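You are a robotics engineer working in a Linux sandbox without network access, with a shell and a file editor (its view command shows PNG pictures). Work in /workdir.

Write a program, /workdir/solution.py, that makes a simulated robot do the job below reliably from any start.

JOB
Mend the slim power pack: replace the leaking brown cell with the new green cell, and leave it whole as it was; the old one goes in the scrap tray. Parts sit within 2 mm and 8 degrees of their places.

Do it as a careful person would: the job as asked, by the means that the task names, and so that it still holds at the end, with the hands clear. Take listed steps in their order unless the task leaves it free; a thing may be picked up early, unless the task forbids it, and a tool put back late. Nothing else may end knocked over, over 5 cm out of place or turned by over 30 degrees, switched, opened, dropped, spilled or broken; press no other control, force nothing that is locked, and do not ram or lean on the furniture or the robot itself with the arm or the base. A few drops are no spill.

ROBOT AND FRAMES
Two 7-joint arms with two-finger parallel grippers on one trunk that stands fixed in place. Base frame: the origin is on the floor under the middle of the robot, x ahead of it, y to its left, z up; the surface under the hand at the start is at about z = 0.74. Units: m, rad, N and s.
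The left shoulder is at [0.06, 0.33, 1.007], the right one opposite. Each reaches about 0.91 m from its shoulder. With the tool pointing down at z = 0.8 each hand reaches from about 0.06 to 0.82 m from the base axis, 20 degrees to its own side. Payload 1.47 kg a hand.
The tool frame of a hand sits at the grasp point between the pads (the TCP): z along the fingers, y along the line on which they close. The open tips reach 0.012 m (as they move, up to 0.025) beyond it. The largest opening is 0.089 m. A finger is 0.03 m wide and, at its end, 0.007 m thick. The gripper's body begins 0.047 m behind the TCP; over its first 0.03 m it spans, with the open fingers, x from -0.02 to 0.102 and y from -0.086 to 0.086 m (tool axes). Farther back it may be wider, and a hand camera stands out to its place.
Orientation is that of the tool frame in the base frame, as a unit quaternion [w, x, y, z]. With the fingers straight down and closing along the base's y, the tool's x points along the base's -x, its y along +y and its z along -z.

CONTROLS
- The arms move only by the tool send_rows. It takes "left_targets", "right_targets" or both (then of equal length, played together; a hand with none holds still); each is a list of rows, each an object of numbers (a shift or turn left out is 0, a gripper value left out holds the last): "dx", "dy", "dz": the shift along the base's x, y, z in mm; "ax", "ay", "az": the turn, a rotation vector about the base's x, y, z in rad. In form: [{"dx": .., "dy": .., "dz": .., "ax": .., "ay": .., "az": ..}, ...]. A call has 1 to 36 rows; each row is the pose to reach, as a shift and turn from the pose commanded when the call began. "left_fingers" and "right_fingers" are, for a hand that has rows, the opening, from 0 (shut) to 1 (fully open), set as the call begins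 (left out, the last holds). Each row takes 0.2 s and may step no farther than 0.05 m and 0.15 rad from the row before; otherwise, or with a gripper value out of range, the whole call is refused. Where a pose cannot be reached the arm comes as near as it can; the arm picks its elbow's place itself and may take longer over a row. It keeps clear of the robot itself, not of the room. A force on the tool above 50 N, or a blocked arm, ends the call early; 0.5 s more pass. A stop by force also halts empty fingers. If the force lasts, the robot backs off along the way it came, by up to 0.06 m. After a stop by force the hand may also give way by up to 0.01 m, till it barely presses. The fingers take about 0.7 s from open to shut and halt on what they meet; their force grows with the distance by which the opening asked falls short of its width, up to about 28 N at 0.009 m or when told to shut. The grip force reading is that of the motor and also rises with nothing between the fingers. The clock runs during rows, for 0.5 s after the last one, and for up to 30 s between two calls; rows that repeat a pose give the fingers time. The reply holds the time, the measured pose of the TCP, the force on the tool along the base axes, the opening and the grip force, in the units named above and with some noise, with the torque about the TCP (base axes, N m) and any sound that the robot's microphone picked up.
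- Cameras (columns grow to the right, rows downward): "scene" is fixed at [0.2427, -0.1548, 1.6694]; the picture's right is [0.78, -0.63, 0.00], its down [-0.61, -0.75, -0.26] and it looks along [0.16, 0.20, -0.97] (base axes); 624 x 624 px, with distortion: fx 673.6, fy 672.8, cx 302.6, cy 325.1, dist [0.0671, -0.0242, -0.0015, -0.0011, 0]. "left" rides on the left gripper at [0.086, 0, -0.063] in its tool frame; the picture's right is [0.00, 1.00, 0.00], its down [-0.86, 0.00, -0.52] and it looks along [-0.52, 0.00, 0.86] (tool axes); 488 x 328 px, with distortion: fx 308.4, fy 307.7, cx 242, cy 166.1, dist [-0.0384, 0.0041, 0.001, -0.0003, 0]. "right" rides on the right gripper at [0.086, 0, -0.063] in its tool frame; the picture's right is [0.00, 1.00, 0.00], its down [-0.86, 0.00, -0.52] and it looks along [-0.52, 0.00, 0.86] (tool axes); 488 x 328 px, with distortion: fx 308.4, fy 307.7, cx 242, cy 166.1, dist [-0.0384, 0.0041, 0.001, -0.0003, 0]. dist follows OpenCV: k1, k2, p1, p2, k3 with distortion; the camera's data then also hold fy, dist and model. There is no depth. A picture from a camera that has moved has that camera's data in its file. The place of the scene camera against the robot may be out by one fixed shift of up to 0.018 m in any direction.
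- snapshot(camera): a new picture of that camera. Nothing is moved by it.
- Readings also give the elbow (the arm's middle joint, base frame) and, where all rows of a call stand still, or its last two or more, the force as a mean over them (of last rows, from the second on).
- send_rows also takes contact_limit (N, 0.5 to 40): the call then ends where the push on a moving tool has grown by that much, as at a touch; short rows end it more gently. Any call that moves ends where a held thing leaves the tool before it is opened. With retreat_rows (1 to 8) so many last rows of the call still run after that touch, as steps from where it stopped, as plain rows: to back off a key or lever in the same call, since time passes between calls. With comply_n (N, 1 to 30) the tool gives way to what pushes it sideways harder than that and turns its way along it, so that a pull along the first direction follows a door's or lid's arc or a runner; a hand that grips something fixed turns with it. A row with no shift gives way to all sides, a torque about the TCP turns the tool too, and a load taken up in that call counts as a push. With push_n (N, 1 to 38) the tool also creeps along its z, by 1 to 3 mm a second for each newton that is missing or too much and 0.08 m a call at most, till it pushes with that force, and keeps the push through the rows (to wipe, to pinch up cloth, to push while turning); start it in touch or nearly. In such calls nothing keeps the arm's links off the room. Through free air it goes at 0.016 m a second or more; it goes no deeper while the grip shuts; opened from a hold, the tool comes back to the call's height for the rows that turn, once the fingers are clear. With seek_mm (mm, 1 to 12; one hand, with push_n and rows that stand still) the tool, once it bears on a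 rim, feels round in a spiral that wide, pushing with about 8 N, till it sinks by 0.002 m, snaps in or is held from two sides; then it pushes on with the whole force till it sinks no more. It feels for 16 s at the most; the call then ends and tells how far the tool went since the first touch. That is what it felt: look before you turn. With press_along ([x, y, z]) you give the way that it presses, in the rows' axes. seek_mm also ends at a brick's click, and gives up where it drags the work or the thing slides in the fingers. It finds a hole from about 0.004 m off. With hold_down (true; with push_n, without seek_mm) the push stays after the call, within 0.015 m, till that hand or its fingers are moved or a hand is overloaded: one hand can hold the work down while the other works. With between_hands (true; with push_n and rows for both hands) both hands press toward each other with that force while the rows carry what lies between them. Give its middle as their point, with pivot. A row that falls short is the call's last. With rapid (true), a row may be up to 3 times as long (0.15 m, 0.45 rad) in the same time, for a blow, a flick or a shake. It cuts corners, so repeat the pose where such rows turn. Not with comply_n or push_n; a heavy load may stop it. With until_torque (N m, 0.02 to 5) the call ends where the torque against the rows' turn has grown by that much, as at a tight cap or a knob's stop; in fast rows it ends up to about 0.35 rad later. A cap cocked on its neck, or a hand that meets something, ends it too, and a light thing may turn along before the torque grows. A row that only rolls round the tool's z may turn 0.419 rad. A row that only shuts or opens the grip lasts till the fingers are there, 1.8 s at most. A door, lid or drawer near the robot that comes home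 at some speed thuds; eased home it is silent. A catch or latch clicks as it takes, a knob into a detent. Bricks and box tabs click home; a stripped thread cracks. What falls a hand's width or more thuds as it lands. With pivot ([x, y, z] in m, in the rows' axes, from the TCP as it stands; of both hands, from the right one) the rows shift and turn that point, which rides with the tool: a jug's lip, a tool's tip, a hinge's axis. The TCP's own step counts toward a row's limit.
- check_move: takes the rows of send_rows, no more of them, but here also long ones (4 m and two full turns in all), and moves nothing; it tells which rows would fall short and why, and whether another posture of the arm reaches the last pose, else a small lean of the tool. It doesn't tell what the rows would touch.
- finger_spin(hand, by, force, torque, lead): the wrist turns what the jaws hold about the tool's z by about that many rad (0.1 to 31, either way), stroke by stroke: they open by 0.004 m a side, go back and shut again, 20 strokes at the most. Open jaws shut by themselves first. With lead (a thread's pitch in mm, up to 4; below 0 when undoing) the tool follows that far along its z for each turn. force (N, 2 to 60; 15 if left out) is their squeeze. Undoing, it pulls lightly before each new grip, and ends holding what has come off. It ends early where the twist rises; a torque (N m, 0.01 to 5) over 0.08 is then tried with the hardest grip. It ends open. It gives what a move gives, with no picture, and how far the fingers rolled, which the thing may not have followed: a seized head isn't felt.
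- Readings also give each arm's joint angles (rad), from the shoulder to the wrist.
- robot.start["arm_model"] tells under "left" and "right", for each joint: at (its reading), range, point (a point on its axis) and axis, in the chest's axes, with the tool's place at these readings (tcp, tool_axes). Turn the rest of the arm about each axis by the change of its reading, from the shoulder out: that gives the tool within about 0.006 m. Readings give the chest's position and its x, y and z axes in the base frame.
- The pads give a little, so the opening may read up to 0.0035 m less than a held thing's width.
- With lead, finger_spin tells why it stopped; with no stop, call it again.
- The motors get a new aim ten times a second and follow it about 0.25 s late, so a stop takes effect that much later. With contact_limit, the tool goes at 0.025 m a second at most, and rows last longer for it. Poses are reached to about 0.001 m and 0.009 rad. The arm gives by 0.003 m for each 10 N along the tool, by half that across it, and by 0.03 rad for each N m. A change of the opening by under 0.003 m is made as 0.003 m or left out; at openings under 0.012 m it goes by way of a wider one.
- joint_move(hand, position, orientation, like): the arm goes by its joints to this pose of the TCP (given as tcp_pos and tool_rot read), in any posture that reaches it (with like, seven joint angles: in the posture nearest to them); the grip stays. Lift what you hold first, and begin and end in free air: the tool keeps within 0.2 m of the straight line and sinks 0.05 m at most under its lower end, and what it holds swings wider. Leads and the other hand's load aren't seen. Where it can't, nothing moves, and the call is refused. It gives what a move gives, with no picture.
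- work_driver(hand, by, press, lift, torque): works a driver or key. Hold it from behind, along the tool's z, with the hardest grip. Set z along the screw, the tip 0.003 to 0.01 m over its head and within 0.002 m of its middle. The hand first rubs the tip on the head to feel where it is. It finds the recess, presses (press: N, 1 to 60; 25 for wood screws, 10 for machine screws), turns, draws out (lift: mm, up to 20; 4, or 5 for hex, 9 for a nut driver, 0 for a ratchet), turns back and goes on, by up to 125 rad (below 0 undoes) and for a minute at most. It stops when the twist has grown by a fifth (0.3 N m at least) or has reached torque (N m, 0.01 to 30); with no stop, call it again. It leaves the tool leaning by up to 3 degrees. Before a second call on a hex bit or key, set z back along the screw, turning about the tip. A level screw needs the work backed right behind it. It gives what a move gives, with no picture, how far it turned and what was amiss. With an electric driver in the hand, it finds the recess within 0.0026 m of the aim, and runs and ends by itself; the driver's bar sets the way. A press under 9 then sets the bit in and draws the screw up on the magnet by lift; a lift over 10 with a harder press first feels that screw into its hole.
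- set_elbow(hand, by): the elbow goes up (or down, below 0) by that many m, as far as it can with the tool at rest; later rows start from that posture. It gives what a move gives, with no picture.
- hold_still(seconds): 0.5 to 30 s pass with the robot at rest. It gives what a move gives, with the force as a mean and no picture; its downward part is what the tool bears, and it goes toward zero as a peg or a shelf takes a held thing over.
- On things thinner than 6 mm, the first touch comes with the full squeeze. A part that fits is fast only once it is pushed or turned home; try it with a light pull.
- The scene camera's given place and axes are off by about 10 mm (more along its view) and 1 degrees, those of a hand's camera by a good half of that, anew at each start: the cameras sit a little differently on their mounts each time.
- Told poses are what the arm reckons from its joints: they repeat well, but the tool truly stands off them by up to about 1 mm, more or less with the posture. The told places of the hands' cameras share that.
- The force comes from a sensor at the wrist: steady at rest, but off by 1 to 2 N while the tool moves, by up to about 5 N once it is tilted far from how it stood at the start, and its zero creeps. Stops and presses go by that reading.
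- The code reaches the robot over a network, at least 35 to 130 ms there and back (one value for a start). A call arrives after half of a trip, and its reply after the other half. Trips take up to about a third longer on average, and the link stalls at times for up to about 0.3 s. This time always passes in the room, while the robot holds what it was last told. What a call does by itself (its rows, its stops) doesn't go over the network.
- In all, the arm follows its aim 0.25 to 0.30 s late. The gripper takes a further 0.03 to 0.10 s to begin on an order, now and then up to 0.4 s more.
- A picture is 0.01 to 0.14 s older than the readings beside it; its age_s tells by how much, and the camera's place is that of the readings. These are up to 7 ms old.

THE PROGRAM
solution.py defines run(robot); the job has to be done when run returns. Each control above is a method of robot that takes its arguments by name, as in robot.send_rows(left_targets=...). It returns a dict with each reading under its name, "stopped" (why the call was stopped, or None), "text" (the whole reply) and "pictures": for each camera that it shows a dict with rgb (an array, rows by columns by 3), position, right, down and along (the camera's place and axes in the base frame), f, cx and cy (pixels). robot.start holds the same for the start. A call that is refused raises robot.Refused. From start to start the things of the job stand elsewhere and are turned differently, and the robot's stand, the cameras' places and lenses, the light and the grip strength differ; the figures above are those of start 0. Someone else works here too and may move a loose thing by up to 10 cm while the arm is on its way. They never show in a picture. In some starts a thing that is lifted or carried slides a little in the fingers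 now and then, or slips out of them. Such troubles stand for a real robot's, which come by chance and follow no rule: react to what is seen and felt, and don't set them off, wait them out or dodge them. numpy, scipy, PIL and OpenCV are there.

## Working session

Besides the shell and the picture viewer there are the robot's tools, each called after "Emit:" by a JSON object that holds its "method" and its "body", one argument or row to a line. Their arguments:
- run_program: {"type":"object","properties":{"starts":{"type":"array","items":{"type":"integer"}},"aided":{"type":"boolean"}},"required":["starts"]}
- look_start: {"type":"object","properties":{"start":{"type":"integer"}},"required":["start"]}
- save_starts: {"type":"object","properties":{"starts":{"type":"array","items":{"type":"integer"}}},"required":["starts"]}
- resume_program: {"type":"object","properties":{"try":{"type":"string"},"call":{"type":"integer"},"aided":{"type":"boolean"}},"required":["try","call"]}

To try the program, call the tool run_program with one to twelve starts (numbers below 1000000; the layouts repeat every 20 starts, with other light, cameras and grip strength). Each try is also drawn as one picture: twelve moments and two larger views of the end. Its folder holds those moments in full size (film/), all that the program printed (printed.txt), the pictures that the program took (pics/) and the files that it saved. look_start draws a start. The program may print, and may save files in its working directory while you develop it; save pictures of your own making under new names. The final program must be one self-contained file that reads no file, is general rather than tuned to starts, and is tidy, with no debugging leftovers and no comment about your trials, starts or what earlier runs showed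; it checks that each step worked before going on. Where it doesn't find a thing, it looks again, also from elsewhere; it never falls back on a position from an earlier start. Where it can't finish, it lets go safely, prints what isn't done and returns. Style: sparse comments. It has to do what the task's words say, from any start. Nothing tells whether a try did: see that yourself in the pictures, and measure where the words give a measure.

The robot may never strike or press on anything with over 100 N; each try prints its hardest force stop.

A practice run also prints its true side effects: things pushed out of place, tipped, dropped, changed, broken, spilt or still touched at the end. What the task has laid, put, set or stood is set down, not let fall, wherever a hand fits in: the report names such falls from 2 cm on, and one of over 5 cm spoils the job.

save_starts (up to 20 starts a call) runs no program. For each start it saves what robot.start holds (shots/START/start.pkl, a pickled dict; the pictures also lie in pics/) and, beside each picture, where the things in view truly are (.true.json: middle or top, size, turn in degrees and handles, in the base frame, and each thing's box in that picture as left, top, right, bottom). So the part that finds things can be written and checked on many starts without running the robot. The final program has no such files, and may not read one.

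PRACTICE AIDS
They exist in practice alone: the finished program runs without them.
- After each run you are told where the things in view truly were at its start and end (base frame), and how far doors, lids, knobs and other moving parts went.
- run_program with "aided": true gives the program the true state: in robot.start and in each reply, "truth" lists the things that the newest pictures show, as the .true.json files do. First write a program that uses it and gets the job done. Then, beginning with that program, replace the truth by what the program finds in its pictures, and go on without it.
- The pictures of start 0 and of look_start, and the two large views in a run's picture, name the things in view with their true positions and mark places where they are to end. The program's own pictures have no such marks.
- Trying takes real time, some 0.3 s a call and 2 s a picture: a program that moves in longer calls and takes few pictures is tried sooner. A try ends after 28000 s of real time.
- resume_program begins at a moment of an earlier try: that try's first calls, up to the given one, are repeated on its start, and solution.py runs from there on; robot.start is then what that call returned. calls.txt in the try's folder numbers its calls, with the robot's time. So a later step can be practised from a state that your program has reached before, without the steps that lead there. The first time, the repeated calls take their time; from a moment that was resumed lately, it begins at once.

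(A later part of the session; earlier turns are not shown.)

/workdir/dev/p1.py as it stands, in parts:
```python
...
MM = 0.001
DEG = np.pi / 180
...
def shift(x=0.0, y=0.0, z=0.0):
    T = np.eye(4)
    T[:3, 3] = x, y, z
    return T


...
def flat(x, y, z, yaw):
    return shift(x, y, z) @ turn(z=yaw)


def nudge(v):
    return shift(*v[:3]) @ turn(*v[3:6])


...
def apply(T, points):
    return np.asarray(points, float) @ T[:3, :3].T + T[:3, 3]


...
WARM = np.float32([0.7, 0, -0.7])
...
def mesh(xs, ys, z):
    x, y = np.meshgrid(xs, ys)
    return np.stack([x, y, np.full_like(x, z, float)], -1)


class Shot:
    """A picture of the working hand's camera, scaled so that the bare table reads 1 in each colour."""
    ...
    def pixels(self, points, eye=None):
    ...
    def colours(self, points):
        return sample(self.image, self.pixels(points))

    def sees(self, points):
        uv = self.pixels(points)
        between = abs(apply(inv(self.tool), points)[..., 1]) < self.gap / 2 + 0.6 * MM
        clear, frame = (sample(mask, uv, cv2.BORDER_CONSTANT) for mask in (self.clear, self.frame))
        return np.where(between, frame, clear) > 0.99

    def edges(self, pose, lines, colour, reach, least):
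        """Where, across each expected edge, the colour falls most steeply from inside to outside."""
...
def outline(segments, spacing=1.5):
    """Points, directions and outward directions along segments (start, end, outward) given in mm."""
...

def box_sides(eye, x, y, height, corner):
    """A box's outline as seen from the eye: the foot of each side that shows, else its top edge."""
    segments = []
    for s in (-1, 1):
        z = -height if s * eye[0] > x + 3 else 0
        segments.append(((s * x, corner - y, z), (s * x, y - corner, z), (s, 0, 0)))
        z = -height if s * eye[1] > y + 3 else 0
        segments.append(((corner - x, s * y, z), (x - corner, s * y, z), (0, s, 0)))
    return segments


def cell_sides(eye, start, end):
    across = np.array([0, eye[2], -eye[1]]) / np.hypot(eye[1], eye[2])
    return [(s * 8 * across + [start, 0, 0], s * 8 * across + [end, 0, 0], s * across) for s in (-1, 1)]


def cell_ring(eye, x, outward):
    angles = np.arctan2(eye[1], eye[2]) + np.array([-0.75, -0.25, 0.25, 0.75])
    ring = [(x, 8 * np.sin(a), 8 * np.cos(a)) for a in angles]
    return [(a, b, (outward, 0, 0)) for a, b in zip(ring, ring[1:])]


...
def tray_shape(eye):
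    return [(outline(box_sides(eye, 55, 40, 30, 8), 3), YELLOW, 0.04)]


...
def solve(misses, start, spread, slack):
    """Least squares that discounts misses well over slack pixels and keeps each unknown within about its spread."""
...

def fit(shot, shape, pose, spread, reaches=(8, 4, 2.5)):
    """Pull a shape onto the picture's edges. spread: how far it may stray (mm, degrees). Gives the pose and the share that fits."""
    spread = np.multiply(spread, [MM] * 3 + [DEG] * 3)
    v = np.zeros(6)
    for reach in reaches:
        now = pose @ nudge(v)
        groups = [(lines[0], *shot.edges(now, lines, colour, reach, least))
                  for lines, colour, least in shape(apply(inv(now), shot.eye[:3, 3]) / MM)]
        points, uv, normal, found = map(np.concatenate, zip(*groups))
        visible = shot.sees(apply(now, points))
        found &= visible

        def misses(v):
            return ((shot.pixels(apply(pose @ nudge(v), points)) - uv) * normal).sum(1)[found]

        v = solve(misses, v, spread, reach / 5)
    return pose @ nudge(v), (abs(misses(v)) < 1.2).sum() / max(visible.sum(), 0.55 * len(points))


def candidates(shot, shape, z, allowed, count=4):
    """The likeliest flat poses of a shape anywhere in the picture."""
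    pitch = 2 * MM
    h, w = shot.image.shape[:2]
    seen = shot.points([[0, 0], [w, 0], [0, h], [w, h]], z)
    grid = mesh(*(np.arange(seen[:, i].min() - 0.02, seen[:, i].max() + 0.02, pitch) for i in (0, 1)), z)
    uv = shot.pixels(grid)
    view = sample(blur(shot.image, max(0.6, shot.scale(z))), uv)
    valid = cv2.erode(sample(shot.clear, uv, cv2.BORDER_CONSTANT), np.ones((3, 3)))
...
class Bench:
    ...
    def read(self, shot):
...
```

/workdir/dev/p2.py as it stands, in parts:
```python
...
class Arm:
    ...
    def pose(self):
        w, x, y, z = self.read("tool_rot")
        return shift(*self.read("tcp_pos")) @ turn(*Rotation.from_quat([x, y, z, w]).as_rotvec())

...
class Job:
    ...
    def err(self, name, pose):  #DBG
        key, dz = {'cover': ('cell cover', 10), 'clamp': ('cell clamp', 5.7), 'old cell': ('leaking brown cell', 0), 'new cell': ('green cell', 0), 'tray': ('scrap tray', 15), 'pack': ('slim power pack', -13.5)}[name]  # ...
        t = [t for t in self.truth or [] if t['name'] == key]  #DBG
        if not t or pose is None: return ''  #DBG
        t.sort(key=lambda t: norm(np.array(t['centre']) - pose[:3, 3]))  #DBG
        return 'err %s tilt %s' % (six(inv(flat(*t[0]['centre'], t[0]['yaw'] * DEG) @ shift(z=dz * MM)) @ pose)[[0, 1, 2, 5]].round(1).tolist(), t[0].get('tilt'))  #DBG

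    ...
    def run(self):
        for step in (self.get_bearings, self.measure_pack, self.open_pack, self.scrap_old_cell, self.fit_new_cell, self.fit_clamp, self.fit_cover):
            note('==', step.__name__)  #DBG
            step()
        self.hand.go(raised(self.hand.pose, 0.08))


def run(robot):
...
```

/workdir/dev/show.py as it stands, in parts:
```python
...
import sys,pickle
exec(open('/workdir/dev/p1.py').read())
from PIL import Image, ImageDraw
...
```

View /tmp/m.png

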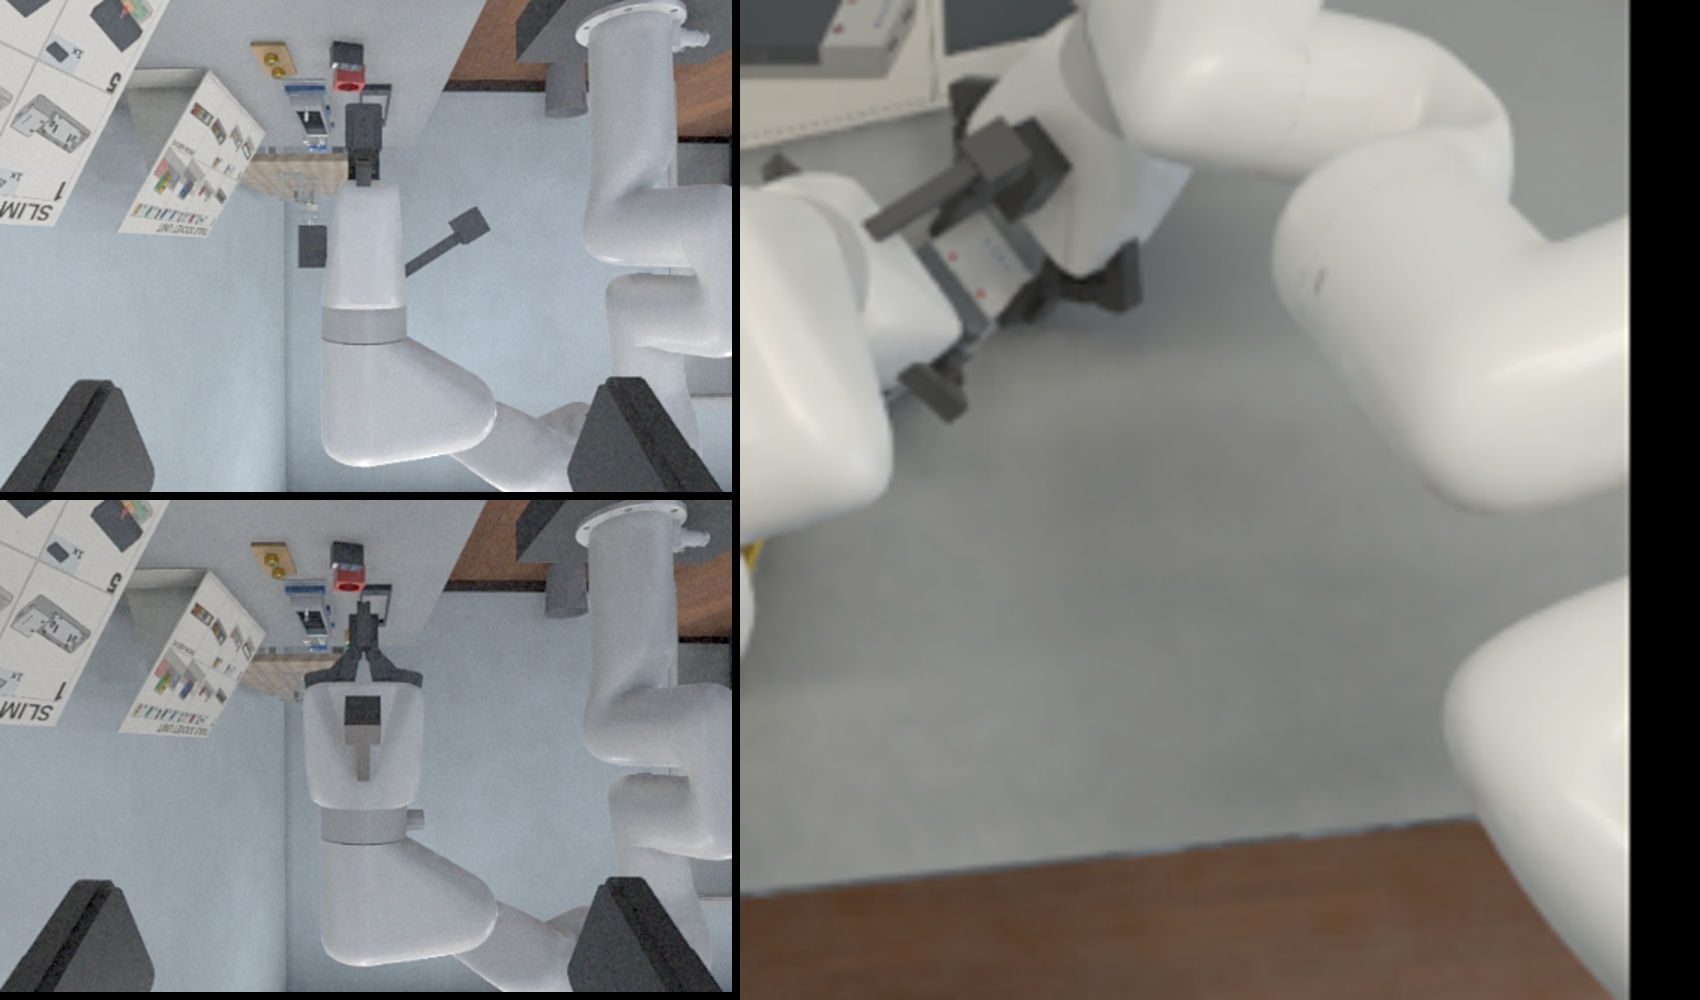

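```bash
cd /workdir; cat > dev/lib.py <<'EOF'
exec(open('/workdir/dev/p1.py').read())
import glob,sys,os,json
from PIL import Image, ImageDraw
np.set_printoptions(precision=2,suppress=True,linewidth=200)
KEY={'cover':('cell cover',10),'clamp':('cell clamp',5.7),'old':('leaking brown cell',0),'new':('green cell',0),'tray':('scrap tray',15),'pack':('slim power pack',-13.5),'rest':('cell rest',0)}
def tru(d,name,close=None):
    k,dz=KEY[name];t=[t for t in d['truth'] or [] if t['name']==k]
    if not t: return None
    if close is not None: t.sort(key=lambda t:norm(np.array(t['centre'])-close[:3,3]))
    return flat(*t[0]['centre'],t[0]['yaw']*DEG)@shift(z=dz*MM)
def load(run): return pickle.load(open(run if run.endswith('pkl') else f'/workdir/runs/{run}/data.pkl','rb'))
def shot(d,lens=None): return Shot(d['pic'],d['tool'],d['gap'],d['lens'] if lens is None else lens)
def draw(s,shape=None,pose=None,size=180,sc=3,label='',centre=None):
    c=s.pixels(pose[:3,3]) if centre is None else np.array(centre);o=(c-size/2).round().astype(int)
    im=Image.fromarray((255*(s.image/2.2).clip(0,1)**0.65).astype('uint8')).crop((*o,*(o+size))).resize((int(size*sc),)*2,Image.BICUBIC);dr=ImageDraw.Draw(im)
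    if shape:
        for lines,colour,least in shape(apply(inv(pose),s.eye[:3,3])/MM):
            uv,n,f=s.edges(pose,lines,colour,2.5,least);P=apply(pose,lines[0]);m=s.pixels(P);vis=s.sees(P)
            for a,b,nn,ok,v in zip(m,uv,n,f,vis):
                x,y=(a-o+0.5)*sc;good=ok and abs((a-b)@nn)<1.2
                dr.ellipse((x-1,y-1,x+1,y+1),fill=(0,0,255) if not v else (0,255,255) if good else (255,0,0))
    dr.text((3,3),label,fill=(255,255,0));return im
def sheet(ims,cols):
    w,h=ims[0].size;W=Image.new('RGB',(min(cols,len(ims))*w,((len(ims)-1)//cols+1)*h))
    for k,i in enumerate(ims): W.paste(i,((k%cols)*w,(k//cols)*h))
    W.save('/tmp/m.png')
EOF
cat > /tmp/t.py <<'EOF'
exec(open('/workdir/dev/lib.py').read())
ims=[]
for r in('017_start1','017_start3','017_start4','017_start6'):
    D=load(r);T=[t for t in(tru(d,'tray') for d in D[:4]) if t is not None][0]
    for d in D[2:4]:
        s=shot(d,D[-1]['lens']);p,sh=fit(s,tray_shape,T,(5,5,.5,.3,.3,6));ims.append(draw(s,tray_shape,p,150,2.7,'%s %.2f'%(r,sh)))
sheet(ims,4)
EOF
python /tmp/t.py
```

```text
(no output)
```

View /tmp/m.png

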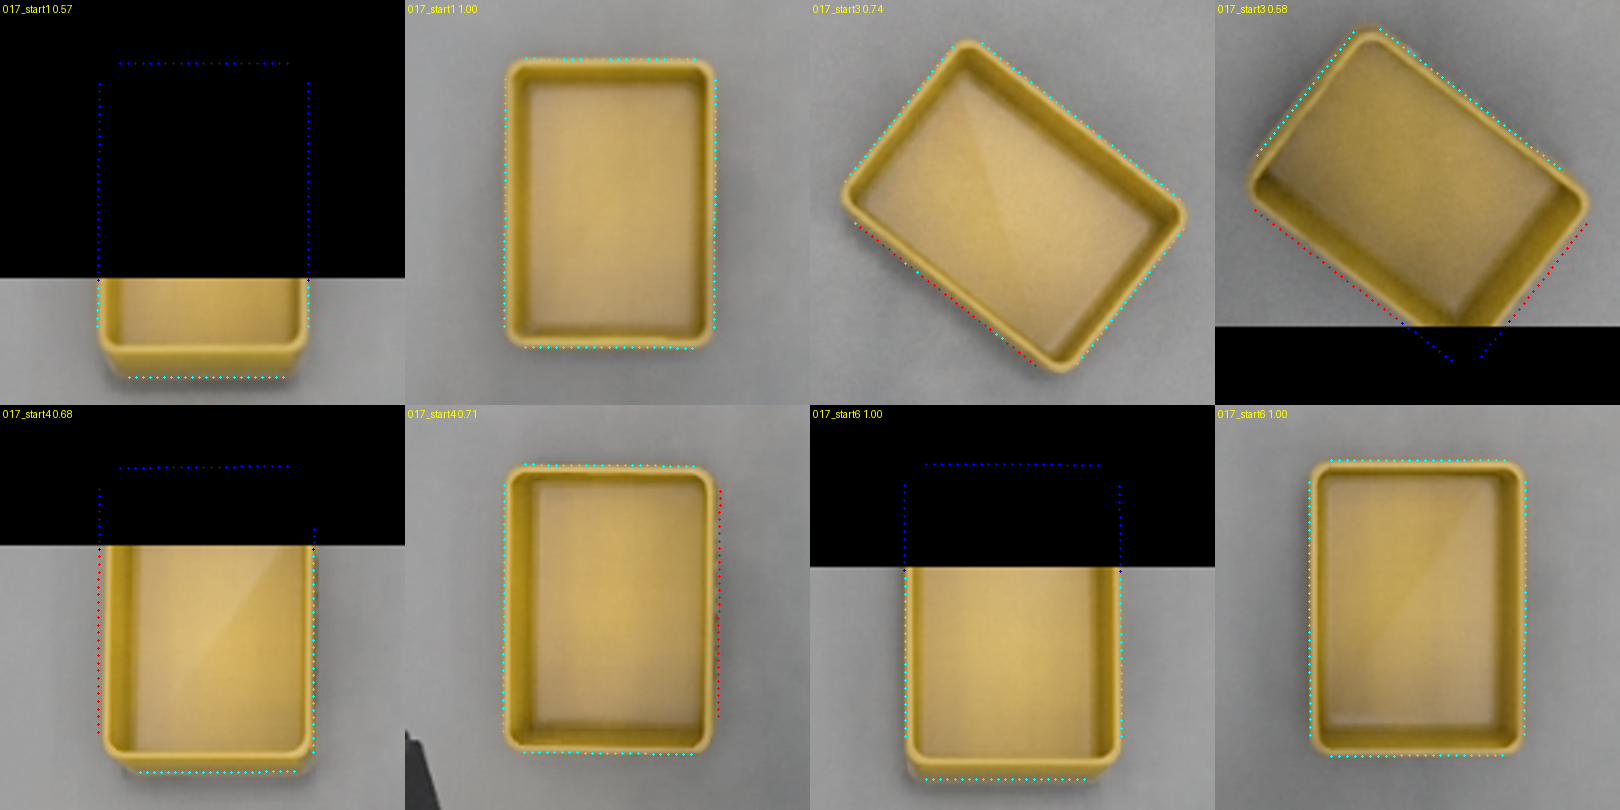

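```bash
cd /workdir; python - <<'EOF'
s=open('/workdir/dev/p1.py').read()
a=s.index('def box_sides');b=s.index('def cell_sides')
s=s[:a]+'''def box_sides(eye, x, y, height, corner, inset=0):
    """A box's outline as seen from the eye: the foot of each side that shows, else its top edge."""
    segments, beyond = [], 3 + inset * eye[2] / height
    for s in (-1, 1):
        u, z = (x - inset, -height) if s * eye[0] > x + beyond else (x, 0)
        segments.append(((s * u, corner - y, z), (s * u, y - corner, z), (s, 0, 0)))
        v, z = (y - inset, -height) if s * eye[1] > y + beyond else (y, 0)
        segments.append(((corner - x, s * v, z), (x - corner, s * v, z), (0, s, 0)))
    return segments


'''+s[b:]
s=s.replace('box_sides(eye, 55, 40, 30, 8)','box_sides(eye, 55, 40, 30, 8, 2.5)')
a=s.index('def fit(shot');b=s.index('def candidates')
s=s[:a]+'''def fit(shots, shape, pose, spread, reaches=(8, 4, 2.5)):
    """Pull a shape onto the pictures' edges, straying by about spread (mm, degrees). Gives the pose and the share that fits."""
    spread = np.multiply(spread, [MM] * 3 + [DEG] * 3)
    v = np.zeros(6)
    for reach in reaches:
        now, matches, expected = pose @ nudge(v), [], 0
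        for shot in shots:
            groups = [(lines[0], *shot.edges(now, lines, colour, reach, least))
                      for lines, colour, least in shape(apply(inv(now), shot.eye[:3, 3]) / MM)]
            points, uv, normal, found = map(np.concatenate, zip(*groups))
            visible = shot.sees(apply(now, points))
            expected += max(visible.sum(), 0.5 * len(points))
            matches.append((shot, points[found & visible], uv[found & visible], normal[found & visible]))

        def misses(v):
            moved = pose @ nudge(v)
            return np.concatenate([((shot.pixels(apply(moved, points)) - uv) * normal).sum(1) for shot, points, uv, normal in matches])

        v = solve(misses, v, spread, reach / 5)
    return pose @ nudge(v), (abs(misses(v)) < 1.2).sum() / expected


'''+s[b:]
open('/workdir/dev/p1.py','w').write(s)
EOF
cat > /tmp/t.py <<'EOF'
exec(open('/workdir/dev/lib.py').read())
runs=['015_start0','017_start1','017_start3','017_start4','017_start6']
ims=[]
for W in (WARM,np.float32([.6,-1,0]),np.float32([.8,-.7,-.3])):
  def sh(eye): return [(outline(cell_sides(eye, -30, 29) + cell_ring(eye, -32, -1) + cell_ring(eye, 31.5, 1)), W, 0.015)]
  o=[]
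  for r in runs:
    for i,d in enumerate(load(r)):
        if d['tag'] in('above old cell','scrapped','tray') or d['held']=='old cell':
            s=shot(d);T=tru(d,'old')
            if d['held']: T=d['tool']@d['in_hand']
            p,share=fit([s],sh,T,(2,2,.5,.1,.5,2));o.append('%s %.2f'%(d['tag'][:3],share))
            if r=='017_start3': ims.append(draw(s,sh,p,200,2,d['tag'],centre=(245,228)))
  print(W,o)
sheet(ims,4)
for r in runs:
    D=load(r)
    for d in D:
        s=shot(d,D[-1]['lens']);T=tru(d,'tray')
        if T is not None and d['tag'] in('survey','tray'):
            p,share=fit([s],tray_shape,T,(5,5,.5,.3,.3,6));P=apply(p,outline(box_sides(np.array([0,0,1e3]),52.5,37.5,30,8),4)[0]);v=s.sees(P)
            if v.sum()>20: c=s.colours(P)[v];print(r,d['tag'],'%.2f'%share,np.percentile(c[:,2]/c[:,1],[50,80]),np.percentile(c[:,0]/c[:,1],[50]),end=' | ')
        T=tru(d,'rest')
        if T is not None and d['tag']=='survey':
            P=apply(T@shift(z=-.004),mesh([-.04,.04],[-.02,0,.02],0).reshape(-1,3));c=s.colours(P)[s.sees(P)]
            if len(c)>3: print('REST',np.median(c[:,2]/c[:,1]).round(2),np.median(c[:,0]/c[:,1]).round(2),end=' | ')
    print()
EOF
python /tmp/t.py
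```

```text
[ 0.7  0.  -0.7] ['abo 0.82', 'lif 0.61', 'tra 0.34', 'scr 0.16', 'abo 0.71', 'lif 0.61', 'abo 0.88', 'lif 0.52', 'tra 0.42', 'scr 0.19', 'abo 0.83', 'lif 0.48', 'tra 0.24', 'scr 0.12', 'abo 0.97', 'lif 0.55']
[ 0.6 -1.   0. ] ['abo 0.43', 'lif 0.57', 'tra 0.48', 'scr 0.49', 'abo 0.49', 'lif 0.60', 'abo 0.54', 'lif 0.67', 'tra 0.54', 'scr 0.46', 'abo 0.40', 'lif 0.72', 'tra 0.44', 'scr 0.67', 'abo 0.54', 'lif 0.47']
[ 0.8 -0.7 -0.3] ['abo 0.58', 'lif 0.40', 'tra 0.39', 'scr 0.18', 'abo 0.59', 'lif 0.55', 'abo 0.57', 'lif 0.61', 'tra 0.36', 'scr 0.23', 'abo 0.57', 'lif 0.40', 'tra 0.32', 'scr 0.19', 'abo 0.74', 'lif 0.40']
015_start0 survey 0.96 [0.37 0.42] [1.31] | REST 0.7 1.3 | 015_start0 survey 1.00 [0.34 0.36] [1.32] | 015_start0 survey 0.18 [0.36 0.37] [1.32] | 015_start0 tray 1.00 [0.26 0.3 ] [1.34] | 
REST 0.7 1.29 | REST 0.67 1.3 | 017_start1 survey 0.66 [0.42 0.43] [1.27] | 017_start1 survey 1.00 [0.35 0.4 ] [1.29] | 
REST 0.71 1.29 | REST 0.69 1.28 | 017_start3 survey 1.00 [0.35 0.38] [1.31] | 017_start3 survey 1.00 [0.36 0.38] [1.3] | 017_start3 tray 1.00 [0.24 0.25] [1.35] | 
REST 0.7 1.31 | REST 0.68 1.3 | 017_start4 survey 1.00 [0.33 0.37] [1.31] | 017_start4 survey 1.00 [0.35 0.38] [1.31] | 017_start4 tray 1.00 [0.22 0.23] [1.34] | 
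REST 0.72 1.29 | REST 0.7 1.27 | 017_start6 survey 1.00 [0.34 0.37] [1.32] | 017_start6 survey 1.00 [0.33 0.35] [1.31] | 
```

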